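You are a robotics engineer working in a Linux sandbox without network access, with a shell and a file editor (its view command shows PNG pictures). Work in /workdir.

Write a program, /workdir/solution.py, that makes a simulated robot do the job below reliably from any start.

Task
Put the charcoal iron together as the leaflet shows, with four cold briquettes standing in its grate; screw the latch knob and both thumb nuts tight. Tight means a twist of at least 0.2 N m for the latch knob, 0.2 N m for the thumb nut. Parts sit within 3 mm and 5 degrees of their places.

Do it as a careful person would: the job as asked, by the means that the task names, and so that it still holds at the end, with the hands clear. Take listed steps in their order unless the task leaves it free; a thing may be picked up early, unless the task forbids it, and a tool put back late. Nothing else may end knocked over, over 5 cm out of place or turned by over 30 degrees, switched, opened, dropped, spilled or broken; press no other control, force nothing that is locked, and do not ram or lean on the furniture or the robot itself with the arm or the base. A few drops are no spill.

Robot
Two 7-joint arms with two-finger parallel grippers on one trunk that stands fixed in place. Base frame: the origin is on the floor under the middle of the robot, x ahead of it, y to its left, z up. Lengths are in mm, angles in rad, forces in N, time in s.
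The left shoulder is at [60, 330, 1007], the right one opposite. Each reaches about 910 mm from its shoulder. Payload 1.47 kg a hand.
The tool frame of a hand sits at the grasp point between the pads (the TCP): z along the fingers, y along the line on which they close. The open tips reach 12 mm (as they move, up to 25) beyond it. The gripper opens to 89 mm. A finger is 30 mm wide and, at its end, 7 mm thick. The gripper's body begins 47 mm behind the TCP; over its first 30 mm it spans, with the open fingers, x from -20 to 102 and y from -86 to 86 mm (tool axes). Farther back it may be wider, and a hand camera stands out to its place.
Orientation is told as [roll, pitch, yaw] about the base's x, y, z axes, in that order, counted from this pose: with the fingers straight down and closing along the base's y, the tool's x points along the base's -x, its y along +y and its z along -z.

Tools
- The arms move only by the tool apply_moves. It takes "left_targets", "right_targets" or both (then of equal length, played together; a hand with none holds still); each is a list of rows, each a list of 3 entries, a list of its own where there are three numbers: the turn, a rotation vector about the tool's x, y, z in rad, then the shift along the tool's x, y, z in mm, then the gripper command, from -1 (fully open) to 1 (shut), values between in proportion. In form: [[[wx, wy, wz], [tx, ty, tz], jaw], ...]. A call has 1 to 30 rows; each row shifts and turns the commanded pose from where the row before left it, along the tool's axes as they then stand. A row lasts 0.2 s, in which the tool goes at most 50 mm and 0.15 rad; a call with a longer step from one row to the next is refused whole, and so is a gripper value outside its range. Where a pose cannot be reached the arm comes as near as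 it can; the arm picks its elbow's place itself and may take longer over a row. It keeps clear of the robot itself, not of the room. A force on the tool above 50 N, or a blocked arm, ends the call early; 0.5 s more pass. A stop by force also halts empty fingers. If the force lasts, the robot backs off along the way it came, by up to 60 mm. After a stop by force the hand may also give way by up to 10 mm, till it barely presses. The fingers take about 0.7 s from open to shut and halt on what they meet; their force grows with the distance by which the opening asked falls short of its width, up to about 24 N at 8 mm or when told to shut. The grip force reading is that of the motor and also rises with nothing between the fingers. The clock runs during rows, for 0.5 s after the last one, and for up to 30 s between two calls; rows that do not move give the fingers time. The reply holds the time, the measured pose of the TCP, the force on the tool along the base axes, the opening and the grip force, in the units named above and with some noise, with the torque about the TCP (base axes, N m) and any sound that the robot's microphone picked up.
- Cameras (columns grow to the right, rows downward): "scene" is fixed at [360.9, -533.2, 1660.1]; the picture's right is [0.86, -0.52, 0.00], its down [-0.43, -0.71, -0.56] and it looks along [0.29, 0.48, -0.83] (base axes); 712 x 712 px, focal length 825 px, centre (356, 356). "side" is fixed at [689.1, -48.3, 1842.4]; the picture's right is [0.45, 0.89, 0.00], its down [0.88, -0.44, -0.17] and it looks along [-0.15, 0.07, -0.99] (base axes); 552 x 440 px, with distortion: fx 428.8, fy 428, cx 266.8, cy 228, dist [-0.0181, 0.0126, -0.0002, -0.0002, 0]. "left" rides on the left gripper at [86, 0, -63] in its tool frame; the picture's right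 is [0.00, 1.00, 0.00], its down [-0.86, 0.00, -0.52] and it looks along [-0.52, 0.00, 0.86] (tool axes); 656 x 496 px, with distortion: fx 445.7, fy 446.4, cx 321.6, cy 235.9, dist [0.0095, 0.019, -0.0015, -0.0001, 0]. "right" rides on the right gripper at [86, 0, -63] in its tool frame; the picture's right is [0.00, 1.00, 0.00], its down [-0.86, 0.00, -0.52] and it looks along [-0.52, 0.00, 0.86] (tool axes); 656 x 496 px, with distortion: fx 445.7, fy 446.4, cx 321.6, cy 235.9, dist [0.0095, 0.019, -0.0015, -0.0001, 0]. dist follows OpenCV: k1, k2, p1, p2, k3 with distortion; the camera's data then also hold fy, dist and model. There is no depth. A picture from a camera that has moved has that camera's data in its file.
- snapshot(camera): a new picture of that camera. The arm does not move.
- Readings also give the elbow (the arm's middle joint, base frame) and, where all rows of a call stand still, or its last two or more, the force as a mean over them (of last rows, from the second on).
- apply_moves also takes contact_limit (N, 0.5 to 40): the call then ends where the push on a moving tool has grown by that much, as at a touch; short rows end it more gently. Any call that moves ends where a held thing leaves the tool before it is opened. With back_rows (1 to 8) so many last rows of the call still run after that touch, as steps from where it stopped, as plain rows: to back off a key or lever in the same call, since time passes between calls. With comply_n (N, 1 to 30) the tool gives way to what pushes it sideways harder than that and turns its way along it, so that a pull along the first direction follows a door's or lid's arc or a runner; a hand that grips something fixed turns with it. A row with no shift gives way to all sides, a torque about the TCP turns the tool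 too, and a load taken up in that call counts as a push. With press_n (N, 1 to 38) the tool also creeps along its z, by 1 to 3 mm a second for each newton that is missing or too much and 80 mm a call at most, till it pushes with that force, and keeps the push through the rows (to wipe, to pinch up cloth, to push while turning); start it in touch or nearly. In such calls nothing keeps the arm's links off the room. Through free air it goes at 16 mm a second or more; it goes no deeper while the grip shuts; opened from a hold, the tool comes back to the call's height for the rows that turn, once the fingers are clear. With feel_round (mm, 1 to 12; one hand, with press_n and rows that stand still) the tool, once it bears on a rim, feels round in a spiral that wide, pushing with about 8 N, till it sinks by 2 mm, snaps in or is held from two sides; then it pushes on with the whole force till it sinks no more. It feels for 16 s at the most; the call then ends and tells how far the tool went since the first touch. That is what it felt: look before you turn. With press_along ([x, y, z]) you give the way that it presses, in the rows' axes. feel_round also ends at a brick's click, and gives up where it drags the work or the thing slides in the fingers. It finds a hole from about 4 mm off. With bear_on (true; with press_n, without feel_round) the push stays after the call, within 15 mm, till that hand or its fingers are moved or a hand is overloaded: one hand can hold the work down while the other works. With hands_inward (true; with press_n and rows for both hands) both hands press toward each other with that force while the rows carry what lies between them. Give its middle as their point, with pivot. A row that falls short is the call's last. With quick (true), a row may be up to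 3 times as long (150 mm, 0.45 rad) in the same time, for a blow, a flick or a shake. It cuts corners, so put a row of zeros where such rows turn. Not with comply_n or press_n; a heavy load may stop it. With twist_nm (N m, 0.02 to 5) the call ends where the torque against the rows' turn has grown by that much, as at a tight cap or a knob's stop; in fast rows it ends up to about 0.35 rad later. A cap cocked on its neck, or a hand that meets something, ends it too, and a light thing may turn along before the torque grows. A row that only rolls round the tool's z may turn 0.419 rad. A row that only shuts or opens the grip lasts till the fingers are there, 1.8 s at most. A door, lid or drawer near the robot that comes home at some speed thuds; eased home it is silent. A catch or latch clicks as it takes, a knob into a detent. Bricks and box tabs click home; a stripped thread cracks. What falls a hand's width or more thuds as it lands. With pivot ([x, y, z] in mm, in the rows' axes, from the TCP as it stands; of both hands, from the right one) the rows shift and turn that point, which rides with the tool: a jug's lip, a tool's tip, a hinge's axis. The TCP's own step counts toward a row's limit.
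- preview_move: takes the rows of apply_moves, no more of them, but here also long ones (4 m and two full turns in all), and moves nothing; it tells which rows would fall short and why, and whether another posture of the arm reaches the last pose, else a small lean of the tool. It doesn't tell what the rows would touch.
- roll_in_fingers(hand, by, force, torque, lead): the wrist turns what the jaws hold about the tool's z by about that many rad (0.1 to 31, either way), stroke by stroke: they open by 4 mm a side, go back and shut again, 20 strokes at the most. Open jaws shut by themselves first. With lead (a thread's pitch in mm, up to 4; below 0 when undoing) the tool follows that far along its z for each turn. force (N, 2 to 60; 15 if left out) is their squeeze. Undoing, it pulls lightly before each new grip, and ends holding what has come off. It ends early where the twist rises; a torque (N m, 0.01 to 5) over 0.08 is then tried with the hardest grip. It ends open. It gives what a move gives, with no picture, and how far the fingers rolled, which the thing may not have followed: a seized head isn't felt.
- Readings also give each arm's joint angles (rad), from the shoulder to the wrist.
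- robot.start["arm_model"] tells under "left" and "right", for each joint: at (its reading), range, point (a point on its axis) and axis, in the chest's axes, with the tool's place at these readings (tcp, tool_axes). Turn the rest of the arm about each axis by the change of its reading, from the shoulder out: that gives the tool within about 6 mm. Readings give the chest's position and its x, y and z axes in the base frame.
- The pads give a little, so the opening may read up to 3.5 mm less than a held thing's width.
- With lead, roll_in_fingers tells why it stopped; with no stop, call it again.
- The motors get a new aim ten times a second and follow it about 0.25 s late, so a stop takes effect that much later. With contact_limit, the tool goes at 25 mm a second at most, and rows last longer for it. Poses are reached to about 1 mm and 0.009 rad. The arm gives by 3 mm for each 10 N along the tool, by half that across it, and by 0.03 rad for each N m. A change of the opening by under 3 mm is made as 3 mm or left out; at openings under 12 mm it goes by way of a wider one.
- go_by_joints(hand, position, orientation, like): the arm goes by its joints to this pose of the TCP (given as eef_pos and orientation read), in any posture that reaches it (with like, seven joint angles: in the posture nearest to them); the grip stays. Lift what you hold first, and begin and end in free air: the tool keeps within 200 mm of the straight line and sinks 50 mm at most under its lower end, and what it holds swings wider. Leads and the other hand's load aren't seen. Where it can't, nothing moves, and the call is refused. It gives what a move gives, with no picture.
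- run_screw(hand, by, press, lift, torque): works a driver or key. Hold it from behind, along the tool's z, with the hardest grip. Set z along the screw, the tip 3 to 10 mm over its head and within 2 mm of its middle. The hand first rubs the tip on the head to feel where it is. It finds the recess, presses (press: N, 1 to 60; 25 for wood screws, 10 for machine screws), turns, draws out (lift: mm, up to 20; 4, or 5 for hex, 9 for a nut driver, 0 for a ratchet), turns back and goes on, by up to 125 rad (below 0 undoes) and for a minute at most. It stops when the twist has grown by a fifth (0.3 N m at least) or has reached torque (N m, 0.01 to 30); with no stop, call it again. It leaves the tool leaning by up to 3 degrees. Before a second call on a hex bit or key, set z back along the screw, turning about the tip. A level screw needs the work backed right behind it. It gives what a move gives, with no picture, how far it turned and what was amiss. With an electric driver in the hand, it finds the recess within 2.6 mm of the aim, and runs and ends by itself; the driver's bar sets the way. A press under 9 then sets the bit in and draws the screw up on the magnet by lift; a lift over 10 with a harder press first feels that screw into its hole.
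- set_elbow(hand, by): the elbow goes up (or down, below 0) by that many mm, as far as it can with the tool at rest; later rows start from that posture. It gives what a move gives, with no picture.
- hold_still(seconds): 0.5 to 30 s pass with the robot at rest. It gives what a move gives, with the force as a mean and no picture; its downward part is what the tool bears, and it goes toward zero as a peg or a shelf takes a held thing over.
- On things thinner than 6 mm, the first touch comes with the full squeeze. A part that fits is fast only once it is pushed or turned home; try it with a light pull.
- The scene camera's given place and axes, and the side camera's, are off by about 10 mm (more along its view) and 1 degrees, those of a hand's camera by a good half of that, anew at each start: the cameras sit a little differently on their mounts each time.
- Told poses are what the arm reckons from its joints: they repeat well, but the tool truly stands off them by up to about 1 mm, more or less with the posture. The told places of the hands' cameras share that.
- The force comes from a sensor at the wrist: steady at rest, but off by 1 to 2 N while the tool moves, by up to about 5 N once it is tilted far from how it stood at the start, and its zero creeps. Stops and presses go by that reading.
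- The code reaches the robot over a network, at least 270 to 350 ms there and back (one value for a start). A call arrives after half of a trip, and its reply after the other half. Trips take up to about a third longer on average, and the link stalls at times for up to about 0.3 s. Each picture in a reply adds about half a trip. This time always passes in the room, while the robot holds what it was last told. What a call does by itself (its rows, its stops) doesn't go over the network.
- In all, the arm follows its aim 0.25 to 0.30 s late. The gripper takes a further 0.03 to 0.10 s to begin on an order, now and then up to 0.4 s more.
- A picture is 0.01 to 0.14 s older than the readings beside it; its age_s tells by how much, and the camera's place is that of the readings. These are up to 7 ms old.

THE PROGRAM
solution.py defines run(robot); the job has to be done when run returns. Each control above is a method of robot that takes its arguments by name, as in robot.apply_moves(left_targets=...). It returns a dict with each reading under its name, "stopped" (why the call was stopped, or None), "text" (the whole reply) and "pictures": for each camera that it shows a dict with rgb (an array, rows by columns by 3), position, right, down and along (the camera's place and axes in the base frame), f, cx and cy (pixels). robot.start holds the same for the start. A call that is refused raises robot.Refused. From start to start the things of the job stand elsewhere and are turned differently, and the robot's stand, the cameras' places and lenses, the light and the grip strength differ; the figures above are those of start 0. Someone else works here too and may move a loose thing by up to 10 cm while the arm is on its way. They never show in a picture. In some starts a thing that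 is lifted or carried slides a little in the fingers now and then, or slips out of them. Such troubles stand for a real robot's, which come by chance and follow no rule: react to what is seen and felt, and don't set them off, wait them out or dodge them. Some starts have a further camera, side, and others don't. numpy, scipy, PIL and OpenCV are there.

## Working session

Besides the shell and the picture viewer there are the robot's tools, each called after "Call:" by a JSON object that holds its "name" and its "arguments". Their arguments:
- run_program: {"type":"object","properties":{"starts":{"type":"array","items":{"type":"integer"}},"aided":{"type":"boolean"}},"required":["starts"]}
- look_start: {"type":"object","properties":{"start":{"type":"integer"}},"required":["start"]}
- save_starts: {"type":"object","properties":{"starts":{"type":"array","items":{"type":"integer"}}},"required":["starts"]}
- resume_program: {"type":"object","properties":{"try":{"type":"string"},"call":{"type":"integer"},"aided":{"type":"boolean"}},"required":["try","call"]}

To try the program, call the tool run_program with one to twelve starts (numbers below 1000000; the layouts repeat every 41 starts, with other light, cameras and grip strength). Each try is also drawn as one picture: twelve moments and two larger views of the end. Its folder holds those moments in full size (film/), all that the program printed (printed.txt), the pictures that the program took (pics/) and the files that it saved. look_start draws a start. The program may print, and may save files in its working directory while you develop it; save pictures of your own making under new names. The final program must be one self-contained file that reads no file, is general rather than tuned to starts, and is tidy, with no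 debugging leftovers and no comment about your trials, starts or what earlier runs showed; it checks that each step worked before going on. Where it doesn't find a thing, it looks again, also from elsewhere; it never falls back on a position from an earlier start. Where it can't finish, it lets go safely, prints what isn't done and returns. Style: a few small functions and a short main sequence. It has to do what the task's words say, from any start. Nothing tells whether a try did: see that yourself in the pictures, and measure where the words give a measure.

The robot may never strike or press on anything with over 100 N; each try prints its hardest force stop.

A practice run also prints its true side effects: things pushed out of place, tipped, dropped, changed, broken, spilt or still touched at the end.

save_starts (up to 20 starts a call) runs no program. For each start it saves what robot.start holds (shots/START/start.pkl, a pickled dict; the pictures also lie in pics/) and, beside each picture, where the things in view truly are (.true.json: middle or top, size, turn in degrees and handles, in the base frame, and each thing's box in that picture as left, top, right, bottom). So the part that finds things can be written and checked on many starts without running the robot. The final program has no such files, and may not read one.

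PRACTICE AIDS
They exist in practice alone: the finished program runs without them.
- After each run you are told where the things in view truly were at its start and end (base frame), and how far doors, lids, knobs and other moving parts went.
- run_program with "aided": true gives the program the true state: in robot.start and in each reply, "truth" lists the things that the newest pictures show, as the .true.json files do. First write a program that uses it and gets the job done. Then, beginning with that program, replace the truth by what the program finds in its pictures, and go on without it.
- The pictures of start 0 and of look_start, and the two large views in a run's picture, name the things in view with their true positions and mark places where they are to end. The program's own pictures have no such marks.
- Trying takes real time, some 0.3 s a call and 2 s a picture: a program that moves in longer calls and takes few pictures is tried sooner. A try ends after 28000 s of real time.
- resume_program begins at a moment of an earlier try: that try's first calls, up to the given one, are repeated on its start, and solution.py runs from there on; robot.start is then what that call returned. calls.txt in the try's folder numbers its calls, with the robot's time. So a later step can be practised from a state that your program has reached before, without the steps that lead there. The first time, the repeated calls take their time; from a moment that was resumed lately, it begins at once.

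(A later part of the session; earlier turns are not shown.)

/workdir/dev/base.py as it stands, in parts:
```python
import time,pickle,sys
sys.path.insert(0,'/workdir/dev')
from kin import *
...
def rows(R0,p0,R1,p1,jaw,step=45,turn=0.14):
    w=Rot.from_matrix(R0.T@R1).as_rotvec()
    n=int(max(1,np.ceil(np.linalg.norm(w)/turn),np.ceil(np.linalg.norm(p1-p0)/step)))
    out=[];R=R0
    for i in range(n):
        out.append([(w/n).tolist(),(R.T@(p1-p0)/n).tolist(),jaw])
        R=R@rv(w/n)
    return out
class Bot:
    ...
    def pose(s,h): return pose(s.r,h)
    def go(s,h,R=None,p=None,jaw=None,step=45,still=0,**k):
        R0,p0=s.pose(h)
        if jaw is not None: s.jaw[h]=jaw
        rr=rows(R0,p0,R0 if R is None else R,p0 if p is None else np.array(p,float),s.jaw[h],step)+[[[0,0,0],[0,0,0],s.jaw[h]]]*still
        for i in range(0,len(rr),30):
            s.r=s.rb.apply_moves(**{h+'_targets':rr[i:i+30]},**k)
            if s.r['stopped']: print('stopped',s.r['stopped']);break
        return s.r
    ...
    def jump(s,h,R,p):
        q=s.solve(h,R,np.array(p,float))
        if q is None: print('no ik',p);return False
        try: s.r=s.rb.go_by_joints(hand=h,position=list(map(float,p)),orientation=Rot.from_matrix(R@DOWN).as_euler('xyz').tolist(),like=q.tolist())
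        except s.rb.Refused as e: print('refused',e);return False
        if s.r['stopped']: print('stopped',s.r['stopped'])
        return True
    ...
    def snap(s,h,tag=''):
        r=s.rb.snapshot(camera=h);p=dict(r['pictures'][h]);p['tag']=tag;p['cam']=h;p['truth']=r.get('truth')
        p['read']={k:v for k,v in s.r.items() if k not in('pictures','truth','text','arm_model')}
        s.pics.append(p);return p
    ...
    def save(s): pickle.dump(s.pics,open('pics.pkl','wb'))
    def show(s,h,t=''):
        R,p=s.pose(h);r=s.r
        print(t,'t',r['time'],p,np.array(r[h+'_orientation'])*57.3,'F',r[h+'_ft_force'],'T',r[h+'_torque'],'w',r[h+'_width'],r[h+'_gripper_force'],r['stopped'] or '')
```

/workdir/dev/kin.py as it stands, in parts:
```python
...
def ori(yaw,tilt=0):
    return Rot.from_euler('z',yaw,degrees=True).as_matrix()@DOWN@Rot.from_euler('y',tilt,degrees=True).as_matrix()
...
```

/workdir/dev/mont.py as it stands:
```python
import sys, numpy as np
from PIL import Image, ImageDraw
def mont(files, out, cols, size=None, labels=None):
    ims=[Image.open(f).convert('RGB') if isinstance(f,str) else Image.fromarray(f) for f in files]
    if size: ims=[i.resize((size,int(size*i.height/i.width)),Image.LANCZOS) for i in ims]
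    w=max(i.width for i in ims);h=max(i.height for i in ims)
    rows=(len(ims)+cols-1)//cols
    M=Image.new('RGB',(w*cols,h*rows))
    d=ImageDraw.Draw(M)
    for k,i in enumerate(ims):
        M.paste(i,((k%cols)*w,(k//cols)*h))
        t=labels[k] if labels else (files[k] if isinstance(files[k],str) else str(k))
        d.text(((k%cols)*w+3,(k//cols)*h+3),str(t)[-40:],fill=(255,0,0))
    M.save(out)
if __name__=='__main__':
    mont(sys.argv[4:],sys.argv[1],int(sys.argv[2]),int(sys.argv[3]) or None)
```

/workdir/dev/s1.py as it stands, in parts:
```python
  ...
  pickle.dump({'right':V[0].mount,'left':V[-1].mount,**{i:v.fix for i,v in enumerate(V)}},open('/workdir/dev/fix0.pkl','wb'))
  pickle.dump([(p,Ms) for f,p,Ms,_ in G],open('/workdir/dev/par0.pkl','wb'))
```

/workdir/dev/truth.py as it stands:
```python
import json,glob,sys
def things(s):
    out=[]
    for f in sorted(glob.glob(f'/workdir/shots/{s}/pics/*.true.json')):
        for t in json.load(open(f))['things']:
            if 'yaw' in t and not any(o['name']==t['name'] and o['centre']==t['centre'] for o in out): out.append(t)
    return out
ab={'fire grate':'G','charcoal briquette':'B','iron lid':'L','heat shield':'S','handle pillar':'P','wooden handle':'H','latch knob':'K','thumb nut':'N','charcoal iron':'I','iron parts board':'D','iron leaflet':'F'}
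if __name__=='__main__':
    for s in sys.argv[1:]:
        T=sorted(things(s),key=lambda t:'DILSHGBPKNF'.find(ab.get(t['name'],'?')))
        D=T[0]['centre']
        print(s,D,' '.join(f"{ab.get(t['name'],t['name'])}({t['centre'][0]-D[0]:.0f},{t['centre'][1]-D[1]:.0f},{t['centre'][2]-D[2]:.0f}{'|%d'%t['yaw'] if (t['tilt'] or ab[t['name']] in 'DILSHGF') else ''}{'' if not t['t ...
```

```bash
cd /workdir && cat dev/par.py dev/s2.py; cat shots/0/pics/*scene*.true.json 2>/dev/null | head -c 2500; ls shots/0 shots/0/pics; python3 dev/truth.py 0 1 2 3 4 5
```

```text
from vis0 import *
from scipy.interpolate import CubicSpline
def outline(xs,ws,n=24):
    x=np.linspace(xs[0],xs[-1],n);w=CubicSpline(xs,ws)(x);return np.r_[np.c_[x,w],np.c_[x,-w]]
def disc(r,z,x=0,y=0): return lathe([(r,z+.1),(r,z+.12)],x,y,24)
def lid(p):
    o=outline([p['x0'],-50,0,50,90,p['x1']],[p['w%d'%i] for i in range(6)])
    S=[prism(o,0,p['t']),disc(p['rn'],p['t'],p['xn']),disc(p['rh'],p['t'],p['xh']),lathe([(p['rk'],p['zk0']),(p['rk'],p['zk1'])],p['xk']),lathe([(p['rk0'],p['t']),(p['rk0'],p['zk0'])],p['xk'])]
    for x in(p['xs0'],p['xs1']): S+=[lathe([(p['rc'],p['t']),(p['rc'],p['zc'])],x),lathe([(p['rs'],p['zc']),(p['rs'],p['zs']-1),(p['rs']-1,p['zs'])],x)]
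    return S
PL=dict(x0=-127.3,x1=127.5,w0=60.5,w1=64.5,w2=61,w3=46.5,w4=26,w5=2,t=4,rn=5,xn=90,rh=3.8,xh=-117,rk=11.5,zk0=9,zk1=19,rk0=9,xk=-30,xs0=-95,xs1=35,rc=7.5,zc=17,rs=4,zs=98)
def iron(p):
    xs=[p['x0'],-50,0,50,90,p['x1']];ws=np.array([p['w%d'%i] for i in range(6)]);W=CubicSpline(xs,ws);H=p['H'];t=p['t']
    S=[prism(outline([xs[0]-p['e']]+xs[1:-1]+[xs[-1]+p['e']],ws+p['e']),0,p['zf'])]
    def wall(prof,sg): return np.array([[x,sg*(W(x)-d),z] for x,z in prof for d in(0,t)])
    def block(a,b): return np.array([[x,sg*W(x),z] for x in(a,b) for z in(p['zf'],H) for sg in(1,-1)])
    S+=[block(p['x0'],p['xi0']),block(p['xi1'],p['x1'])]
    f=p['zf'];v=p['zv'];h=p['tw']
    for sg in(1,-1):
        c=p['xt']+p['dt']*np.arange(11);d=p['dt']/2
        S+=[wall([(x-d,f),(x+d,f),(x-d,v),(x+d,v),(x-h,H),(x+h,H)],sg) for x in c]
        S+=[wall([(p['xi0'],f),(p['xi0'],H),(c[0]-d,f),(c[0]-d,v)],sg),wall([(c[-1]+d,f),(c[-1]+d,v),(c[-1]+2*d-h,H),(p['xi1'],H),(p['xi1'],f)],sg)]
    S+=[prism(np.array([[x,sg*(W(x)-t-.6)] for x in np.linspace(p['xi0']+.6,p['xi1']-.6,20) for sg in(1,-1)]),f+.4,f+.5)]
    S+=[lathe([(p['rn'],f),(p['rn'],p['zn']-1),(p['rn']-1,p['zn'])],p['xn']),lathe([(p['rh'],H),(p['rh'],p['zh']-1),(p['rh']-1,p['zh'])],p['xh'])]
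    return S
PI=dict(x0=-126,x1=124,w0=59,w1=63,w2=59,w3=44,w4=23.5,w5=1,H=70,t=5.5,e=1.5,zf=9,xi0=-114.3,xi1=107,zv=61,tw=2.2,xt=-99.5,dt=16,rn=4,zn=85,xn=89.5,rh=2.6,zh=82,xh=-120)
def grate(p):
    z=p['z1'];S=[prism(outline([p['x0'],-30,20,60,p['x1']],[p['w%d'%i] for i in range(5)]),p['z0'],z),box(p['xk']-p['lk'],p['xk']+p['lk'],-p['wk'],p['wk'],z,p['zk'])]
    for i in range(4): S+=[lathe([(p['ro'],z),(p['ro'],p['zr'])],p['r%d'%i]),disc(p['ri'],p['zr'],p['r%d'%i])]
    for sg in(1,-1): S+=[disc(p['rh'],z,p['h0']+p['dh']*i,sg*(p['yh'] if i<7 else p['y7'])) for i in range(8)]
    return S
PG=dict(x0=-93.5,x1=93.5,w0=52.5,w1=55.5,w2=51.5,w3=40,w4=24.5,z0=3,z1=8,xk=-2.5,lk=11,wk=5.5,zk=46,ro=17.3,ri=15.5,zr=14,r0=-74,r1=-38,r2=33.5,r3=69.5,rh=5,h0=-81,dh=19,yh=36,y7=31)
def knob(p): return [lathe([(p['r0'],0),(p['r0'],p['z1']),(p['r2'],p['z2'])]),lathe([(p['r2'],p['z2']),(p['r3'],p['z3']),(p['r3'],p['z4']),(p['r5'],p['z5'])]),disc(p['rh'],-.22)]
PK=dict(r0=8.5,z1=13,r2=5,z2=19,r3=14,z3=23,z4=33,r5=6,z5=37,rh=4.3)
def pillar(p):
    e=[(p['r0'],0),(p['r0'],p['z1']),(p['r2'],p['z2'])];f=lambda q:[(r,45-z) for r,z in q];m=[(p['r2'],p['z2']),(p['r3'],15),(p['r4'],22.4)]
    return [lathe(e),lathe(f(e)),lathe(m+f(m)),disc(p['rh'],-.22),disc(p['rh'],45)]
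PP=dict(r0=10,z1=4,r2=7.5,z2=8,r3=9,r4=9.7,rh=4.5)
nut=lambda p:[lathe([(p['r']-p['c'],0),(p['r'],p['c']),(p['r'],p['h']-p['c']),(p['r']-p['c'],p['h'])]),disc(p['rh'],p['h']),disc(p['rh'],-.22)]
PN=dict(r=13.8,c=.8,h=14,rh=4.3)
briq=lambda p:[lathe([(p['r']-p['c'],0),(p['r'],p['c']),(p['r'],40-p['c']),(p['r']-p['c'],40)]),disc(p['rh'],40),disc(p['rh'],-.22)]
PB=dict(r=14,c=1,rh=3.5)
shield=lambda p:[prism(rrect(p['l'],p['w'],p['r']),0,3)]+[disc(p['rh'],3,s*p['x']) for s in(1,-1)]
PS=dict(l=160,w=50,r=20,rh=4.75,x=65)
handle=lambda p:[prism(rrect(p['l'],p['w'],p['r']),0,p['h'])]+[disc(p['rh'],p['h'],s*p['x']) for s in(1,-1)]
PH=dict(l=164,w=28,r=12,rh=4.75,x=65,h=22)
def score(views,sh,Ms):
    tot=n=0
    for v in views:
        for M in Ms:
            E,u,_,w,off=v.match(sh,M,3);tot+=(w*np.exp(-(off/1.2)**2)).sum();n+=w.sum()
    return tot/n
def tune(views,f,p,Ms,keys=None,d=.5):
    for k in keys or p:
        dd=d*(.15 if k in('dt','dh') else 1)
        c=[score(views,Shape(f({**p,k:p[k]+s*dd})),Ms) for s in(-1,0,1)];den=c[0]-2*c[1]+c[2]
        st=np.clip(.5*(c[0]-c[2])/den,-1.5,1.5) if den<0 else np.sign(c[2]-c[0])
        p[k]=round(float(p[k]+st*dd),2)
    print(f.__name__,round(c[1],3),p,flush=True)
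from s1 import *
from kin import Chain
for (f,p,Ms,_),(p2,M2) in zip(G,pickle.load(open('par0.pkl','rb'))): p.update(p2);Ms[:]=M2
items=[[board,T((610,0,752),Y)]]+[[Shape(f(p)),M] for f,p,Ms,_ in G for M in Ms]
if __name__=='__main__':
  mont([draw(V[i],[items[k]],s,(640,480),g) for i,k,s,g in((6,1,1.4,1),(4,1,1.4,1),(12,2,1.4,.7),(13,2,1.2,.7),(38,3,1.5,.45),(20,4,5,.7),(20,5,5,.7),(19,7,5,.7),(42,9,4,.5))],'../view/m1.png',3)
  d=pickle.load(open('../shots/0/start.pkl','rb'))
  for h in('right','left'):
    ch=Chain(d['arm_model'][h],np.array([0,0,1007.]));rows=[]
    for v in V:
        if v.p['cam']!=h: continue
        J=[];r=[];W=[]
        for sh,M in items:
            E,u,n,w,off=v.match(sh,M,2)
            if not len(E): continue
            Pc=ap(inv(v.pose)@M,E[:,:3]);g=np.c_[n*v.K.diagonal()[:2],-(n*(v.proj(Pc)-v.K[:2,2])).sum(1)]/Pc[:,2:]
            x=Pc[:,:2]/Pc[:,2:];rad=(n*x).sum(1)*445
            J.append(np.c_[-g,-np.cross(Pc,g),rad,rad*(x**2).sum(1),n]);r.append(off);W.append(w/(1+(off/.7)**2))
        J=np.concatenate(J);r=np.concatenate(r);W=np.sqrt(np.concatenate(W))
        fx=np.r_[v.fix[:3,3],Rot.from_matrix(v.fix[:3,:3]).as_rotvec()];r=r+J[:,:6]@fx
        _,_,Pj,A=ch.fk(v.p['read'][h+'_joint angles']);Rc=v.told[:3,:3]
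        Q=np.c_[np.cross(A[0],v.told[:3,3]-Pj[0])@Rc,A[0]@Rc].T
        Bm=np.r_[np.c_[Rc,0*Rc],np.c_[np.cross(np.eye(3),v.told[:3,3]-Pj[0,0])@Rc,Rc]].T
        rows.append((J*W[:,None],r*W,Q,Bm,W))
    nW=sum((x[4]**2).sum() for x in rows)
    def solve(name,f):
        A=np.concatenate([f(J,Q,B) for J,r,Q,B,W in rows]);b=np.concatenate([x[1] for x in rows]);x=np.linalg.lstsq(A,b,rcond=1e-7)[0]
        print(h,name,'rms',np.sqrt(((A@x-b)**2).sum()/nW).round(3),x[:3],np.degrees(x[3:6]),(x[6:]*1000).round(1))
    solve('mount',lambda J,Q,B:J[:,:6]);solve('intr',lambda J,Q,B:J);solve('joints2-6',lambda J,Q,B:np.c_[J[:,:6],J[:,:6]@Q[:,:6]])
    solve('base',lambda J,Q,B:np.c_[J[:,:6],J[:,:6]@B]);solve('joints+intr',lambda J,Q,B:np.c_[J[:,:6],J[:,:6]@Q[:,:6],J[:,6:]])
    print('free',np.sqrt(sum(((J[:,:6]@np.linalg.lstsq(J[:,:6],r,rcond=None)[0]-r)**2).sum() for J,r,*_ in rows)/nW))
{"time_s": 0.0, "things": [{"name": "fire grate", "centre": [506.0, 302.0, 775.0], "size": [187.0, 111.0, 46.0], "yaw": 103.0, "tilt": 0, "foot_top_z": [752.0, 798.0], "box": [101, 210, 213, 307]}, {"name": "charcoal briquette", "centre": [618.0, 243.0, 772.0], "size": [28.0, 28.0, 40.0], "yaw": 149.0, "tilt": 0, "foot_top_z": [752.0, 792.0], "box": [218, 227, 240, 259]}, {"name": "charcoal briquette", "centre": [768.0, 395.0, 772.0], "size": [28.0, 28.0, 40.0], "yaw": 73.0, "tilt": 0, "foot_top_z": [752.0, 792.0], "box": [262, 131, 281, 160]}, {"name": "charcoal briquette", "centre": [801.0, 179.0, 754.0], "size": [28.0, 28.0, 40.0], "yaw": 92.0, "tilt": 90, "foot_top_z": [736.0, 771.0], "box": [344, 219, 375, 245]}, {"name": "charcoal briquette", "centre": [720.0, 273.0, 772.0], "size": [28.0, 28.0, 40.0], "yaw": 32.0, "tilt": 0, "foot_top_z": [752.0, 792.0], "box": [271, 189, 291, 219]}, {"name":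 "iron lid", "centre": [535.0, -295.0, 801.0], "size": [255.0, 129.0, 98.0], "yaw": -90.0, "tilt": 0, "foot_top_z": [752.0, 850.0], "box": [276, 476, 440, 690]}, {"name": "heat shield", "centre": [655.0, -290.0, 762.0], "size": [160.0, 50.0, 3.0], "yaw": -90.0, "tilt": 0, "foot_top_z": [761.0, 764.0], "box": [410, 471, 512, 593]}, {"name": "handle pillar", "centre": [422.0, -98.0, 750.0], "size": [20.0, 20.0, 45.0], "yaw": 92.0, "tilt": 90, "foot_top_z": [736.0, 764.0], "box": [190, 483, 231, 516]}, {"name": "handle pillar", "centre": [740.0, -146.0, 774.0], "size": [20.0, 20.0, 45.0], "yaw": -37.0, "tilt": 0, "foot_top_z": [752.0, 797.0], "box": [441, 386, 460, 417]}, {"name": "wooden handle", "centre": [739.0, -33.0, 763.0], "size": [164.0, 28.0, 22.0], "yaw": -82.0, "tilt": 0, "foot_top_z": [752.0, 774.0], "box": [358, 301, 447, 391]}, {"name": "latch knob", "centre": [457.0, -54.0, 766.0], "size": [28.0, 28.0, 37.0], "yaw": 163.0, "tilt": 90, "foot_top_z": [752.0, 780.0], "box": [202, 437, 235, 465]}, {"name": "thumb nut", "centre": [429.0, -166.0, 747.0], "size": [28.0, 28.0, 14.0], "yaw": 135.0, "tilt": 0, "foot_top_z": [740.0, 754.0], "box": [229, 530, 253, 554]}, {"name": "thumb nut", "centre": [460.0, 28.0, 759.0], "size": [28.0, 28.0, 14.0], "yaw": -17.0, "tilt": 0, "foot_top_z": [752.0, 766.0], "box": [182, 393, 205, 415]}, {"name": "charcoal iron", "centre": [615.0, 2.0, 794.0], "size": [255.0, 129.0, 85.0], "yaw": -90.0, "tilt": 0, "foot_top_z": [752.0, 837.0], "box": [222, 258, 361, 443]}, {"name": "iron parts board", "centre": [610.0, 0.0, 752.0],shots/0:
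pics
start.pkl

shots/0/pics:
000_left.json
000_left.png
000_left.true.json
000_right.json
000_right.png
000_right.true.json
000_scene.json
000_scene.png
000_scene.true.json
000_side.json
000_side.png
000_side.true.json
0 [610.0, 0.0, 752.0] D(0,0,0|-90) I(5,2,42|-90) L(-75,-295,49|-90) S(45,-290,10|-90) H(129,-33,11|-82) G(-104,302,23|103) B(8,243,20) B(158,395,20) B(191,179,2|92/T90) B(110,273,20) P(-188,-98,-2|92/T90) P(130,-146,22) K(-153,-54,14|163/T90) N(-181,-166,-5) N(-150,28,7)
1 [510.0, -150.0, 752.0] D(0,0,0|-90) I(5,2,42|-90) L(-108,-356,49|-95) S(45,-290,10|-90) H(120,-290,11|-90) G(101,385,23|23) B(195,228,2|-89/T90) B(-150,174,20) B(21,250,20) B(-154,312,20) P(-189,-13,-2|91/T90) P(142,155,22) K(110,-81,14|-21/T90) N(-190,-183,-5) N(51,-170,7)
2 [510.0, -100.0, 752.0] D(0,0,0|-90) I(5,2,42|-90) L(-75,-295,49|-90) S(45,-290,10|-90) H(125,-102,11|69) G(-69,336,23|-14) B(-95,168,20) B(190,308,2|87/T90) B(137,60,20) B(199,241,2|87/T90) P(-101,-125,22) P(-189,204,10) K(-182,-99,2|-54/T90) N(-186,-251,-5) N(24,165,7)
3 [610.0, 0.0, 752.0] D(0,0,0|-90) I(5,2,42|-90) L(-75,-295,49|-90) S(45,-290,10|-90) H(139,-186,11|80) G(-111,352,23|62) B(125,372,20) B(59,355,20) B(-102,20,20) B(148,123,20) P(-179,55,10) P(118,-36,22) K(20,-166,14|20/T90) N(113,60,7) N(-176,-216,-5)
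4 [610.0, 50.0, 752.0] D(0,0,0|-90) I(5,2,42|-90) L(-75,-295,49|-90) S(45,-290,10|-90) H(120,-290,11|-90) G(-71,382,23|-167) B(78,421,20) B(12,215,20) B(-182,15,8) B(108,337,20) P(-197,149,-2|-100/T91) P(-92,252,22) K(-150,116,14|95/T90) N(170,-9,-2|-103/T29) N(101,-157,7)
5 [560.0, -50.0, 752.0] D(0,0,0|-90) I(5,2,42|-90) L(-75,-295,49|-90) S(45,-290,10|-90) H(138,-265,11|94) G(53,483,17|-178/T7) B(21,371,20) B(-193,217,8) B(106,218,20) B(-79,176,20) P(25,302,22) P(-122,184,22) K(-182,-1,2|160/T90) N(-101,39,7) N(112,-55,7)
```

```bash
cd /workdir && ls view | head -50; python3 - <<'E'
import pickle
P=pickle.load(open('runs/004_start0/pics.pkl','rb'))
print([(i,p['cam'],p['tag']) for i,p in enumerate(P)])
d=pickle.load(open('shots/0/start.pkl','rb'))
import json
print(json.dumps(d['arm_model'])[:2500])
E
cat dev/vis0.py | sed -n 60,135p
```

```text
leaf.png
m1.png
m2.png
[(0, 'right', 'lid 20 -20'), (1, 'right', 'lid 20 31'), (2, 'right', 'lid 110 -20'), (3, 'right', 'lid 110 31'), (4, 'right', 'lid 110 70'), (5, 'right', 'lid 200 31'), (6, 'right', 'lid 200 70'), (7, 'right', 'lid 290 -20'), (8, 'right', 'lid 290 31'), (9, 'right', 'iron 20 -20'), (10, 'right', 'iron 110 -20'), (11, 'right', 'iron 200 31'), (12, 'right', 'iron 200 70'), (13, 'right', 'iron 290 31'), (14, 'right', 'iron 290 70'), (15, 'right', 'small 20 0'), (16, 'right', 'small 20 31'), (17, 'right', 'small 110 0'), (18, 'right', 'small 110 31'), (19, 'right', 'small 200 0'), (20, 'right', 'small 200 31'), (21, 'right', 'small 290 0'), (22, 'right', 'small 290 31'), (23, 'right', 'handle 200 31'), (24, 'right', 'shield 20 0'), (25, 'right', 'shield 110 0'), (26, 'right', 'shield 110 31'), (27, 'right', 'shield 200 0'), (28, 'right', 'shield 200 31'), (29, 'right', 'shield 290 0'), (30, 'right', 'shield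 290 31'), (31, 'left', 'grate 20 -25'), (32, 'left', 'grate 20 31'), (33, 'left', 'grate 110 -25'), (34, 'left', 'grate 110 31'), (35, 'left', 'grate 110 70'), (36, 'left', 'grate 200 -25'), (37, 'left', 'grate 200 31'), (38, 'left', 'grate 200 70'), (39, 'left', 'grate 290 -25'), (40, 'left', 'grate 290 31'), (41, 'left', 'grate 290 70'), (42, 'left', 'briq 20 10'), (43, 'left', 'briq 110 10'), (44, 'left', 'briq 200 10'), (45, 'left', 'briq 290 10')]
{"left": {"at": [1.29521, -0.39427, -1.05104, 2.01743, -0.35011, 1.34163, -2.77961], "range": [[-3.05433, 3.05433], [-2.02458, 2.05949], [-3.05433, 3.05433], [-0.05236, 3.15905], [-3.05433, 3.05433], [-1.65806, 3.10669], [-3.05433, 3.05433]], "point": [[60.0, 330.0, 0.0], [60.0, 330.0, 0.0], [29.4, 438.3, 270.5], [79.8, 427.5, 280.5], [416.6, 328.5, 273.8], [416.6, 328.5, 273.8], [487.8, 301.7, 176.8]], "axis": [[0.0, 0.0, -1.0], [0.9623, 0.2722, 0.0], [0.1045, -0.3696, -0.9233], [0.2597, 0.9063, -0.3334], [-0.911, 0.3445, 0.2268], [0.3539, 0.9353, 0.0008], [-0.0007, -0.0006, 1.0]], "slides": [false, false, false, false, false, false, false], "tcp": [487.9, 301.8, 27.0], "tool_axes": [[-1.0, -0.0002, -0.0007], [-0.0002, 1.0, 0.0006], [0.0007, 0.0006, -1.0]]}, "right": {"at": [1.07547, -0.38432, -0.39235, 2.06595, -0.14923, 1.43676, -2.411], "range": [[-3.05433, 3.05433], [-2.02458, 2.05949], [-3.05433, 3.05433], [-0.05236, 3.15905], [-3.05433, 3.05433], [-1.65806, 3.10669], [-3.05433, 3.05433]], "point": [[60.0, -330.0, 0.0], [60.0, -330.0, 0.0], [7.8, -426.6, 271.6], [46.8, -396.6, 289.8], [315.1, -172.0, 319.3], [315.1, -172.0, 319.3], [371.9, -121.8, 222.1]], "axis": [[0.0, 0.0, 1.0], [-0.8798, 0.4754, 0.0], [-0.1782, -0.3298, 0.9271], [-0.6445, 0.7511, 0.1433], [0.739, 0.6599, -0.1357], [-0.6665, 0.7455, -0.004], [0.0011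, -0.0044, -1.0]], "slides": [false, false, false, false, false, false, false], "tcp": [372.1, -122.5, 72.4], "tool_axes": [[-1.0, 0.0011, -0.0011], [0.0011, 1.0, -0.0044], [0.0011, -0.0044, -1.0]]}}
        if not len(E): return E,u,n,L,L
        k=np.arange(-reach-1,reach+1.1,.5);q=(u[:,None]+n[:,None]*k[:,None]).astype(np.float32)
        pr=cv2.remap(s.g,q[...,0],q[...,1],cv2.INTER_CUBIC,borderMode=cv2.BORDER_REPLICATE)
        g=np.linalg.norm(pr[:,2:]-pr[:,:-2],axis=2);k=k[1:-1]
        pk=(g[:,1:-1]>=g[:,2:])&(g[:,1:-1]>=g[:,:-2])
        i=(g[:,1:-1]*pk*np.exp(-(k[1:-1]/reach)**2)).argmax(1)+1;r=np.arange(len(g))
        a,b,c=g[r,i-1],g[r,i],g[r,i+1];off=k[i]+.25*(a-c)/np.minimum(a-2*b+c,-1e-6)
        w=np.clip((b-.01)/.04,0,1)*pk[r,i-1]*np.minimum(L*10*E[:,12],6)/3
        return E,u+n*np.clip(off,-reach,reach)[:,None],n,w,off
def draw(v,items,s=2,crop=None,gamma=1):
    im=cv2.resize((255*(v.rgb/255.)**gamma).astype(np.uint8),None,fx=s,fy=s,interpolation=cv2.INTER_CUBIC);U=[]
    for sh,M in items:
        C=inv(v.pose)@M;E=sh.edges(inv(C)[:3,3]);Pc=ap(C,E[:,:3]);u=v.proj(Pc)[Pc[:,2]>20];U.append(u)
        for a in ((u+.5)*s-.5): cv2.circle(im,(int(a[0]*8),int(a[1]*8)),6,(0,0,255),-1,cv2.LINE_AA,3)
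    if crop:
        U=np.concatenate(U);c=((U.min(0)+U.max(0))/2*s).astype(int);w,h=crop
        im=cv2.getRectSubPix(im,(w,h),(float(c[0]),float(c[1])))
    return im
def fit(views,items,free,cams,reaches=(12,8,5,3,2,2),verbose=False):
    """items: list of [shape,M]; free: list of 6-masks; cams: fit camera mounts"""
    names=sorted({v.p['cam'] for v in views});N=6*(len(items)+len(names))
    for reach in reaches:
        H=np.zeros((N,N));b=np.zeros(N);res=[]
        for v in views:
            for k,(sh,M) in enumerate(items):
                E,u,n,w,off=v.match(sh,M,reach)
                if not len(E): continue
                C=inv(v.pose)@M;P=E[:,:3];Pc=ap(C,P)
                g=np.c_[n*v.K.diagonal()[:2],-(n*(v.proj(Pc)-v.K[:2,2])).sum(1)]/Pc[:,2:]
                go=g@C[:3,:3];J=np.c_[go,np.cross(P,go),-g,-np.cross(Pc,g)]
                w=w/(1+(off/(reach*.25))**2);c=len(items)+names.index(v.p['cam'])
                ix=np.r_[6*k:6*k+6,6*c:6*c+6];H[np.ix_(ix,ix)]+=J.T@(J*w[:,None]);b[ix]+=J.T@(w*off);res.append(off[w>.1])
        m=np.concatenate([*free,*[[cams]*6]*len(names)]).astype(bool);x=np.zeros(N)
        x[m]=np.linalg.solve((H+np.diag(np.tile([1,1,1,1e3,1e3,1e3],N//6))*.1)[np.ix_(m,m)],b[m]);x=x.reshape(-1,6)
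        for k,it in enumerate(items): it[1]=it[1]@T(x[k,:3],x[k,3:])
        for v in views:
            d=x[len(items)+names.index(v.p['cam'])];v.fix=v.fix@T(d[:3],d[3:])
        if verbose: print(reach,np.median(np.abs(np.concatenate(res))))
def show6(M): return np.r_[M[:3,3],np.degrees(Rot.from_matrix(M[:3,:3]).as_rotvec())].round(2)
def tri(views,uvs):
    A=np.zeros((3,3));b=np.zeros(3)
    for v,uv in zip(views,uvs):
        d=v.ray(uv);d/=np.linalg.norm(d);Q=np.eye(3)-np.outer(d,d);A+=Q;b+=Q@v.pose[:3,3]
    return np.linalg.solve(A,b)
def ortho(v,M,x0,x1,y0,y1,s,gamma=.7,grid=10):
    """picture of plane z=0 of frame M, x right, y up"""
    X,Y=np.meshgrid(np.arange(x0,x1,1/s),np.arange(y1,y0,-1/s));u=v.px(ap(M,np.stack([X,Y,0*X],-1))).astype(np.float32)
    im=cv2.remap(v.rgb,u[...,0],u[...,1],cv2.INTER_CUBIC);im=(255*(im/255.)**gamma).astype(np.uint8)
    for x in range(int(np.ceil(x0/grid))*grid,int(x1),grid):
        for y in range(int(np.ceil(y0/grid))*grid,int(y1),grid):
            cv2.circle(im,(int((x-x0)*s),int((y1-y)*s)),2 if x%50==0 and y%50==0 else 1,(255,0,0) if x==0 or y==0 else (0,0,255),-1)
    return im
def fit2(views,items,free,cams=1,reaches=(8,5,3,2,2),sv=(.7,.003),verbose=False):
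    names=sorted({v.p['cam'] for v in views});ni=len(items);N=6*(ni+len(names)+len(views))
    for v in views:
        if not hasattr(v,'own'): v.own=np.zeros(6);v.mount=v.fix.copy()
    pv=np.repeat(1/np.array(sv)**2,3)*8
    for reach in reaches:
        H=np.zeros((N,N));b=np.zeros(N);res=[]
        for vi,v in enumerate(views):
            o=6*(ni+len(names)+vi);H[o:o+6,o:o+6]+=np.diag(pv);b[o:o+6]-=pv*v.own
            for k,(sh,M) in enumerate(items):
                E,u,n,w,off=v.match(sh,M,reach)
                if not len(E): continue
                C=inv(v.pose)@M;P=E[:,:3];Pc=ap(C,P)
                g=np.c_[n*v.K.diagonal()[:2],-(n*(v.proj(Pc)-v.K[:2,2])).sum(1)]/Pc[:,2:]
                go=g@C[:3,:3];Jc=np.c_[-g,-np.cross(Pc,g)];J=np.c_[go,np.cross(P,go),Jc,Jc]
                w=w/(1+(off/(reach*.3))**2);c=ni+names.index(v.p['cam'])
                ix=np.r_[6*k:6*k+6,6*c:6*c+6,o:o+6];H[np.ix_(ix,ix)]+=J.T@(J*w[:,None]);b[ix]+=J.T@(w*off);res.append(off[w>.1])
        m=np.concatenate([*free,*[[cams]*6]*len(names),[1]*6*len(views)]).astype(bool);x=np.zeros(N)
        x[m]=np.linalg.solve((H+np.diag(np.tile([1,1,1,1e3,1e3,1e3],N//6))*.1)[np.ix_(m,m)],b[m]);x=x.reshape(-1,6)
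        for k,it in enumerate(items): it[1]=it[1]@T(x[k,:3],x[k,3:])
        for vi,v in enumerate(views):
            d=x[ni+names.index(v.p['cam'])];v.mount=v.mount@T(d[:3],d[3:]);v.own=v.own+x[ni+len(names)+vi];v.fix=v.mount@T(v.own[:3],v.own[3:])
        if verbose: print(reach,np.median(np.abs(np.concatenate(res))).round(3),end=' | ')
def rrect(l,w,r): return np.concatenate([ring(r,32,(sx*(l/2-r),sy*(w/2-r))) for sx in(1,-1) for sy in(1,-1)])
```

View /workdir/view/leaf.png

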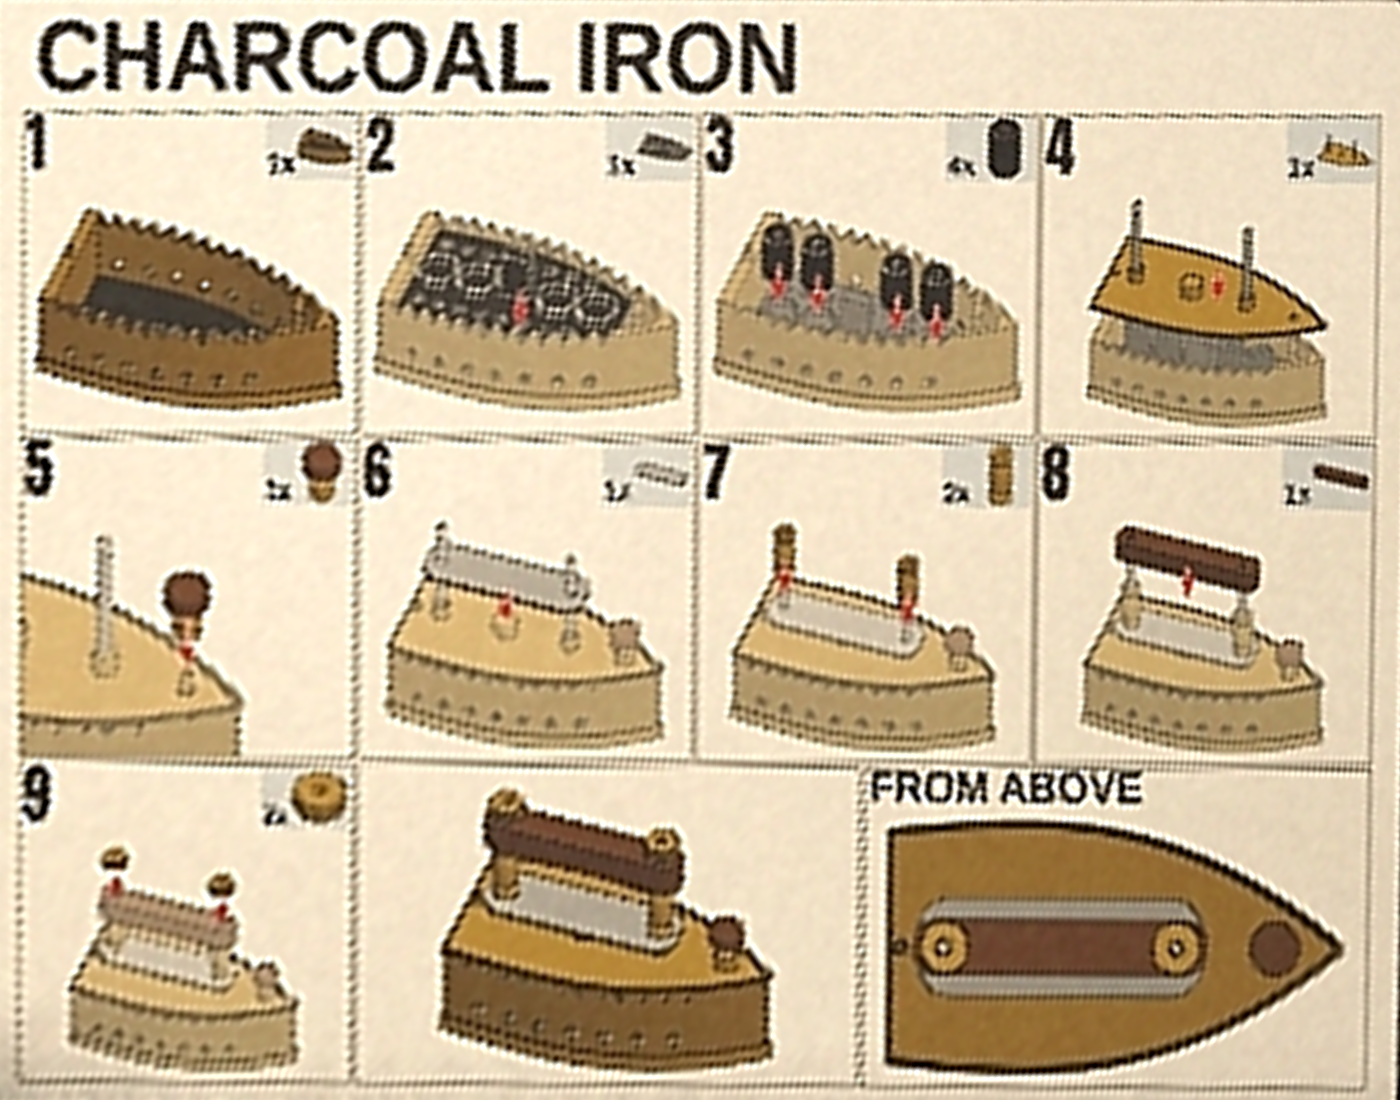

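```bash
cd /workdir && python3 - <<'E'
import pickle,numpy as np
from scipy.spatial.transform import Rotation as Rot
np.set_printoptions(precision=2,suppress=True,linewidth=170)
for p,Ms in pickle.load(open('dev/par0.pkl','rb')):
    print(list(p)[:4])
    for M in Ms: print('   ',M[:3,3],'x',M[:3,0],'z',M[:3,2])
E
cat > dev/ex.py <<'E'
import time,pickle,sys
sys.path.insert(0,'/workdir/dev')
from base import *
from numpy.linalg import inv,norm
def P(R=np.eye(3),p=(0,0,0)):
    M=np.eye(4);M[:3,:3]=R;M[:3,3]=p;return M
def at(x=0,y=0,z=0): return P(p=(x,y,z))
def sp(a,d): return P(Rot.from_euler(a,d,degrees=True).as_matrix())
def tip(w): return np.sqrt(55**2-(w/2-8.5)**2)-29.7
def G(yaw,tilt,p,depth):
    "tool pose such that the point depth along tool z is at p"
    return P(ori(yaw,tilt),p)@at(z=-depth)
class B2(Bot):
    def __init__(s,robot):
        super().__init__(robot);s.cmd={h:s.T(h) for h in s.jaw}
        for h in s.jaw: s.jaw[h]=1 if s.r[h+'_width']<60 and s.r[h+'_gripper_force']>10 else max(-1,1-2*s.r[h+'_width']/88.8)
    def T(s,h): return P(*pose(s.r,h))
    def mv(s,h,M=None,w=None,step=45,still=0,**k):
        C=s.cmd[h];M=C if M is None else M
        if w is not None: s.jaw[h]=float(np.clip(1-2*w/88.8,-1,1))
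        rr=rows(C[:3,:3],C[:3,3],M[:3,:3],M[:3,3],s.jaw[h],step)+[[[0,0,0],[0,0,0],s.jaw[h]]]*still
        for i in range(0,len(rr),30):
            s.r=s.rb.apply_moves(**{h+'_targets':rr[i:i+30]},**k)
            if s.r['stopped']: break
        s.cmd[h]=s.T(h) if s.r['stopped'] or 'press_n' in k or norm(s.T(h)[:3,3]-M[:3,3])>4 else M
        return s.r
    def up(s,h,z):
        M=s.cmd[h].copy()
        if M[2,3]<z: M[2,3]=z;s.mv(h,M)
    def to(s,h,M,safe=1000):
        s.up(h,safe);A=M.copy();A[2,3]=max(safe,M[2,3])
        assert s.jump(h,A[:3,:3],A[:3,3]);s.cmd[h]=s.T(h);s.mv(h,M)
    def pick(s,h,M,w,name,back=45):
        s.mv(h,w=w);s.to(h,M@at(z=-back));s.snap(h,name+' pre');s.mv(h,M,contact_limit=6);s.show(h,name+' down')
        s.mv(h,w=0,still=2);s.show(h,name+' shut');s.mv(h,at(z=40)@M);s.r=s.rb.hold_still(seconds=.5);s.show(h,name+' lifted');s.snap(h,name+' held')
    def put(s,h,M,w,name,over=25,feel=5,out=None,limit=4):
        s.to(h,at(z=over)@M);s.r=s.rb.hold_still(seconds=.5);s.snap(h,name+' over')
        s.mv(h,at(z=-4)@M,step=4,contact_limit=limit);s.show(h,name+' touch');d=s.T(h)[:3,3]-M[:3,3];print('   off',d)
        if d[2]>3 and feel:
            s.mv(h,still=4,press_n=10,feel_round=feel,press_along=(s.T(h)[:3,:3].T@[0,0,-1]).tolist());s.show(h,name+' felt');s.txt();d=s.T(h)[:3,3]-M[:3,3];print('   off',d)
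            if d[2]>3:
                s.mv(h,at(z=-d[2]-4)@s.cmd[h],step=4,contact_limit=limit+2);s.show(h,name+' touch2');print('   off',s.T(h)[:3,3]-M[:3,3])
        s.snap(h,name+' in')
        if w:
            s.mv(h,w=w,still=1);s.mv(h,s.cmd[h]@at(z=-50));s.snap(h,name+' after')
    def txt(s):
        print('   |',' / '.join(l for l in s.r['text'].split('\n') if not any(l.startswith(k) for k in('left_','right_','chest','time'))))
E
cat > solution.py <<'E'
import sys; sys.path.insert(0,'/workdir/dev')
from ex import *
def run(robot):
    b=B2(robot)
    try: go(b,robot)
    finally: b.save()
def go(b,robot):
    F=[Ms for p,Ms in pickle.load(open('/workdir/dev/par0.pkl','rb'))]
    I=at(615,2,752)@sp('z',-90)
    Gr=at(506,302,752)@sp('z',103)
    b.to('right',P(ori(-10),(300,-480,1080)))
    g=G(0,0,(-2.3,0,22),tip(12))
    b.pick('left',Gr@g,34,'grate')
    b.put('left',I@at(-19,0,8)@g,26,'grate',over=75)
    for (x,y),r in (((618,243),-74),((720,273),69.3)):
        g=G(0,0,(0,0,18),tip(28))
        b.pick('left',at(x,y,752)@sp('z',-90)@g,48,'briq')
        b.put('left',I@at(-19+r,0,16)@g,36,'briq',over=60)
    b.to('left',P(ori(10),(300,480,1080)))
    L=at(535,-295,752)@sp('z',-90)
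    g=G(210,0,(-30,0,6.5),tip(24))
    b.pick('right',L@g,44,'lid',back=80)
    b.put('right',I@at(0,0,70)@g,40,'lid',over=25)
    b.up('right',1000)
    b.snap('right','end');b.snap('scene','end')
E
```

```text
['x0', 'x1', 'w0', 'w1']
    [ 535. -295.  752.] x [ 0. -1.  0.] z [0. 0. 1.]
['x0', 'x1', 'w0', 'w1']
    [615.24   1.59 752.  ] x [-0. -1.  0.] z [0. 0. 1.]
['x0', 'x1', 'w0', 'w1']
    [505.89 302.04 752.  ] x [-0.23  0.97  0.  ] z [0. 0. 1.]
['r0', 'z1', 'r2', 'z2']
    [438.12 -52.01 766.  ] x [ 0.12  0.99 -0.  ] z [ 0.99 -0.12  0.  ]
['r0', 'z1', 'r2', 'z2']
    [398.61 -97.97 750.  ] x [-0.03  1.    0.  ] z [1.   0.03 0.  ]
    [ 740.38 -145.53  752.  ] x [1. 0. 0.] z [0. 0. 1.]
['r', 'c', 'h', 'rh']
    [ 428.38 -165.7   740.  ] x [1. 0. 0.] z [0. 0. 1.]
    [459.93  29.32 752.  ] x [1. 0. 0.] z [0. 0. 1.]
['r', 'c', 'rh']
    [618.18 243.41 752.  ] x [1. 0. 0.] z [0. 0. 1.]
    [720.57 273.4  752.  ] x [1. 0. 0.] z [0. 0. 1.]
['l', 'w', 'r', 'rh']
    [ 655.36 -289.81  761.44] x [-0. -1.  0.] z [0. 0. 1.]
['l', 'w', 'r', 'rh']
    [739.43 -32.37 752.  ] x [ 0.15 -0.99  0.  ] z [0. 0. 1.]
```

Call:
{"name": "run_program", "arguments": {"starts": [0], "aided": true}}

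```text
start 0: the program ran to its end; ended at 177 s after 92 calls; force stops 0; side effects: none; picture: runs/007_start0/film.png
truly, at the start (base frame, mm): fire grate middle [506.0, 302.0, 775.0], turned 103.0 degrees; charcoal briquette middle [618.0, 243.0, 772.0], turned 149.0 degrees; charcoal briquette middle [768.0, 395.0, 772.0], turned 73.0 degrees; charcoal briquette middle [801.0, 179.0, 754.0], turned 92.0 degrees; charcoal briquette middle [720.0, 273.0, 772.0], turned 32.0 degrees; iron lid middle [535.0, -295.0, 801.0], turned -90.0 degrees; heat shield middle [655.0, -290.0, 762.0], turned -90.0 degrees; handle pillar middle [422.0, -98.0, 750.0], turned 92.0 degrees; handle pillar middle [740.0, -146.0, 774.0], turned -37.0 degrees; wooden handle middle [739.0, -33.0, 763.0], turned -82.0 degrees; latch knob middle [457.0, -54.0, 766.0], turned 163.0 degrees; thumb nut middle [429.0, -166.0, 747.0], turned 135.0 degrees; thumb nut middle [460.0, 28.0, 759.0], turned -17.0 degrees; charcoal iron middle [615.0, 2.0, 794.0], turned -90.0 degrees; iron parts board middle [610.0, 0.0, 752.0], turned -90.0 degrees
truly, at the end (base frame, mm): fire grate middle [617.0, 21.0, 787.0], turned -90.0 degrees; charcoal briquette middle [617.0, 97.0, 792.0], turned 150.0 degrees; charcoal briquette middle [768.0, 395.0, 772.0], turned 73.0 degrees; charcoal briquette middle [801.0, 179.0, 754.0], turned 92.0 degrees; charcoal briquette middle [618.0, -49.0, 792.0], turned 38.0 degrees; iron lid middle [616.0, 2.0, 871.0], turned -90.0 degrees; heat shield middle [655.0, -290.0, 762.0], turned -90.0 degrees; handle pillar middle [422.0, -98.0, 750.0], turned 92.0 degrees; handle pillar middle [740.0, -146.0, 774.0], turned -37.0 degrees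; wooden handle middle [739.0, -33.0, 763.0], turned -82.0 degrees; latch knob middle [457.0, -50.0, 766.0], turned 89.0 degrees; thumb nut middle [429.0, -166.0, 747.0], turned 135.0 degrees; thumb nut middle [460.0, 28.0, 759.0], turned -17.0 degrees; charcoal iron middle [615.0, 2.0, 794.0], turned -90.0 degrees; iron parts board middle [610.0, 0.0, 752.0], turned -90.0 degrees; iron leaflet middle [945.0, -15.0, 873.0], turned -86.0 degrees
the commanded pose is now the measured one
   | left joints allow a turn about the tool's z of: [5.585, -1.571] / the left tool went since the first touch: [-0.6, 2.5, 0.2] / stopped in row 5 (left hand): it sank and bears again, or is held from two sides; the commanded pose is now the measured one
   off [-0.5   2.4   3.68]
briq touch2 t 82.4 [615.   97.  814.5] [  0.11  -1.38 -90.42] F [-0.7, -0.2, 0.0] T [-0.06, -0.07, 0.0] w 28.0 23.9 stopped in row 2 (left hand): the force on the tool changed by as much as was asked; the commanded pose now lies on the row's line, as far along as the tool got
   off [0.   2.   3.48]
briq down t 96.8 [719.9 273.9 794.2] [  0.06   0.   -90.19] F [-0.5, 0.2, 0.6] T [-0.03, -0.08, 0.0] w 47.5 0.0 
briq shut t 98.6 [720.  273.9 794.6] [  0.11   0.   -89.67] F [-0.4, 0.0, 0.5] T [-0.01, -0.07, 0.0] w 28.0 24.3 
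briq lifted t 101.7 [719.4 274.7 832.7] [  0.11   0.   -89.67] F [-0.5, 0.3, 0.2] T [-0.04, -0.07, 0.01] w 28.0 24.1 
briq touch t 112.8 [615.2 -47.2 814.6] [  0.11  -0.11 -89.9 ] F [-0.3, 0.2, 0.4] T [-0.05, -0.06, 0.01] w 28.0 23.8 stopped in row 16 (left hand): the force on the tool changed by as much as was asked; the commanded pose now lies on the row's line, as far along as the tool got
   off [0.2  1.1  3.58]
briq felt t 130.3 [618.3 -47.7 814.2] [ -0.29   0.52 -87.33] F [-10.2, 8.7, 12.1] T [0.11, 0.22, 0.04] w 28.0 23.7 
   | left joints allow a turn about the tool's z of: [5.585, -1.047] / the left tool went since the first touch: [3.0, -0.3, 0.0]
   off [3.3  0.6  3.18]
briq touch2 t 131.7 [618.  -48.5 813.7] [ -0.11   0.29 -87.38] F [-1.9, 2.0, 0.7] T [-0.01, 0.02, 0.01] w 28.0 23.5 stopped in row 2 (left hand): the force on the tool changed by as much as was asked; the commanded pose now lies on the row's line, as far along as the tool got
   off [ 3.   -0.2   2.68]
lid down t 153.1 [ 534.9 -265.   783.4] [ -0.11  -0.29 120.1 ] F [0.0, -0.1, 0.2] T [0.02, 0.0, 0.0] w 44.0 0.0 
lid shut t 154.9 [ 534.9 -264.7  783.6] [ -0.11  -0.29 120.1 ] F [0.4, 0.5, 0.6] T [0.05, -0.04, -0.09] w 23.5 23.3 
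lid lifted t 157.4 [ 534.8 -265.1  823. ] [ -0.11  -0.29 120.1 ] F [0.1, 0.1, -5.8] T [0.04, 0.0, -0.01] w 23.2 24.0 
lid touch t 169.4 [615.3  33.5 853.7] [ -0.11   0.   119.99] F [-0.4, -0.2, -4.8] T [0.09, -0.05, -0.05] w 23.2 23.8 stopped in row 8 (right hand): the force on the tool changed by as much as was asked; the commanded pose now lies on the row's line, as far along as the tool got
   off [0.3  1.5  0.01]
```

```bash
cd /workdir && cut -c1-230 runs/007_start0/printed.txt | head -24; tail -5 runs/007_start0/calls.txt | cut -c1-200; python3 - <<'E'
import pickle,sys
sys.path.insert(0,'dev')
from mont import mont
P=pickle.load(open('runs/007_start0/pics.pkl','rb'))
print([(i,p['tag']) for i,p in enumerate(P)])
mont([p['rgb'] for p in P[:20]],'view/m1.png',5,400,[p['tag'] for p in P])
E
```

```text
grate down t 16.5 [506.4 300.5 800. ] [  0.11  -0.11 103.03] F [0.0, 0.0, 0.4] T [-0.01, 0.0, 0.0] w 34.0 0.0 
grate shut t 18.1 [506.2 300.4 800.1] [  0.11  -0.11 103.03] F [-1.0, -0.8, 1.1] T [-0.16, 0.0, -0.06] w 12.0 23.5 
grate lifted t 20.6 [506.8 300.  839.5] [  0.11  -0.11 103.03] F [-0.5, 0.3, -4.8] T [-0.01, -0.07, 0.0] w 12.0 23.7 
grate touch t 33.7 [615.8  22.4 848.5] [  0.4   -0.11 -90.02] F [-0.6, -0.7, -4.7] T [-0.09, -0.09, -0.04] w 12.0 23.7 stopped in row 11 (left hand): the force on the tool changed by as much as was asked; the commanded pose now li
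   off [ 0.8  -0.9  41.26]
grate felt t 43.3 [612.6  22.5 812.1] [  0.8   -0.4  -90.42] F [0.7, -1.2, -2.9] T [-0.18, 0.01, 0.08] w 12.0 24.1 stopped in row 5 (left hand): it sank and bears again, or is held from two sides; the commanded pose is now the mea
   | left joints allow a turn about the tool's z of: [5.585, -1.396] / the left tool went since the first touch: [-2.6, 0.0, 0.0] / stopped in row 5 (left hand): it sank and bears again, or is held from two sides; the commanded po
   off [-2.4  -0.8   4.86]
grate touch2 t 44.7 [612.8  22.3 811.9] [  0.69  -0.4  -90.59] F [0.0, -0.3, -2.0] T [-0.07, 0.05, 0.03] w 12.0 23.8 stopped in row 3 (left hand): the force on the tool changed by as much as was asked; the commanded pose now lies 
   off [-2.2  -1.    4.66]
briq down t 57.8 [618.7 242.4 794.9] [  0.     0.11 -89.9 ] F [-0.4, 0.3, 0.6] T [-0.05, -0.07, 0.01] w 47.5 0.0 
briq shut t 59.4 [618.3 242.5 794.9] [  0.     0.11 -89.9 ] F [-0.5, 0.2, 0.4] T [-0.04, -0.08, 0.0] w 28.0 23.9 
briq lifted t 61.8 [618.3 242.2 834.7] [  0.     0.11 -89.9 ] F [-0.4, 0.1, 0.1] T [-0.01, -0.06, 0.01] w 28.0 23.7 
briq touch t 72.5 [614.7  95.2 817.9] [ -0.23  -0.29 -89.9 ] F [-0.8, 0.3, -0.2] T [-0.05, -0.12, 0.0] w 28.0 24.0 stopped in row 16 (left hand): the force on the tool changed by as much as was asked; the commanded pose now lies o
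   off [-0.3   0.2   6.88]
briq felt t 81.1 [614.5  97.4 814.7] [  0.17  -1.38 -90.42] F [-0.1, -0.5, 0.0] T [-0.02, -0.11, 0.0] w 28.0 24.3 stopped in row 5 (left hand): it sank and bears again, or is held from two sides; the commanded pose is now the meas
   | left joints allow a turn about the tool's z of: [5.585, -1.571] / the left tool went since the first touch: [-0.6, 2.5, 0.2] / stopped in row 5 (left hand): it sank and bears again, or is held from two sides; the commanded po
   off [-0.5   2.4   3.68]
briq touch2 t 82.4 [615.   97.  814.5] [  0.11  -1.38 -90.42] F [-0.7, -0.2, 0.0] T [-0.06, -0.07, 0.0] w 28.0 23.9 stopped in row 2 (left hand): the force on the tool changed by as much as was asked; the commanded pose now lies o
   off [0.   2.   3.48]
briq down t 96.8 [719.9 273.9 794.2] [  0.06   0.   -90.19] F [-0.5, 0.2, 0.6] T [-0.03, -0.08, 0.0] w 47.5 0.0 
briq shut t 98.6 [720.  273.9 794.6] [  0.11   0.   -89.67] F [-0.4, 0.0, 0.5] T [-0.01, -0.07, 0.0] w 28.0 24.3 
briq lifted t 101.7 [719.4 274.7 832.7] [  0.11   0.   -89.67] F [-0.5, 0.3, 0.2] T [-0.04, -0.07, 0.01] w 28.0 24.1 
briq touch t 112.8 [615.2 -47.2 814.6] [  0.11  -0.11 -89.9 ] F [-0.3, 0.2, 0.4] T [-0.05, -0.06, 0.01] w 28.0 23.8 stopped in row 16 (left hand): the force on the tool changed by as much as was asked; the commanded pose now lies 
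88 173.5 s apply_moves
89 173.8 s snapshot
90 176.1 s apply_moves
91 176.4 s snapshot
92 176.8 s snapshot
[(0, 'grate pre'), (1, 'grate held'), (2, 'grate over'), (3, 'grate in'), (4, 'grate after'), (5, 'briq pre'), (6, 'briq held'), (7, 'briq over'), (8, 'briq in'), (9, 'briq after'), (10, 'briq pre'), (11, 'briq held'), (12, 'briq over'), (13, 'briq in'), (14, 'briq after'), (15, 'lid pre'), (16, 'lid held'), (17, 'lid over'), (18, 'lid in'), (19, 'lid after'), (20, 'end'), (21, 'end')]
```

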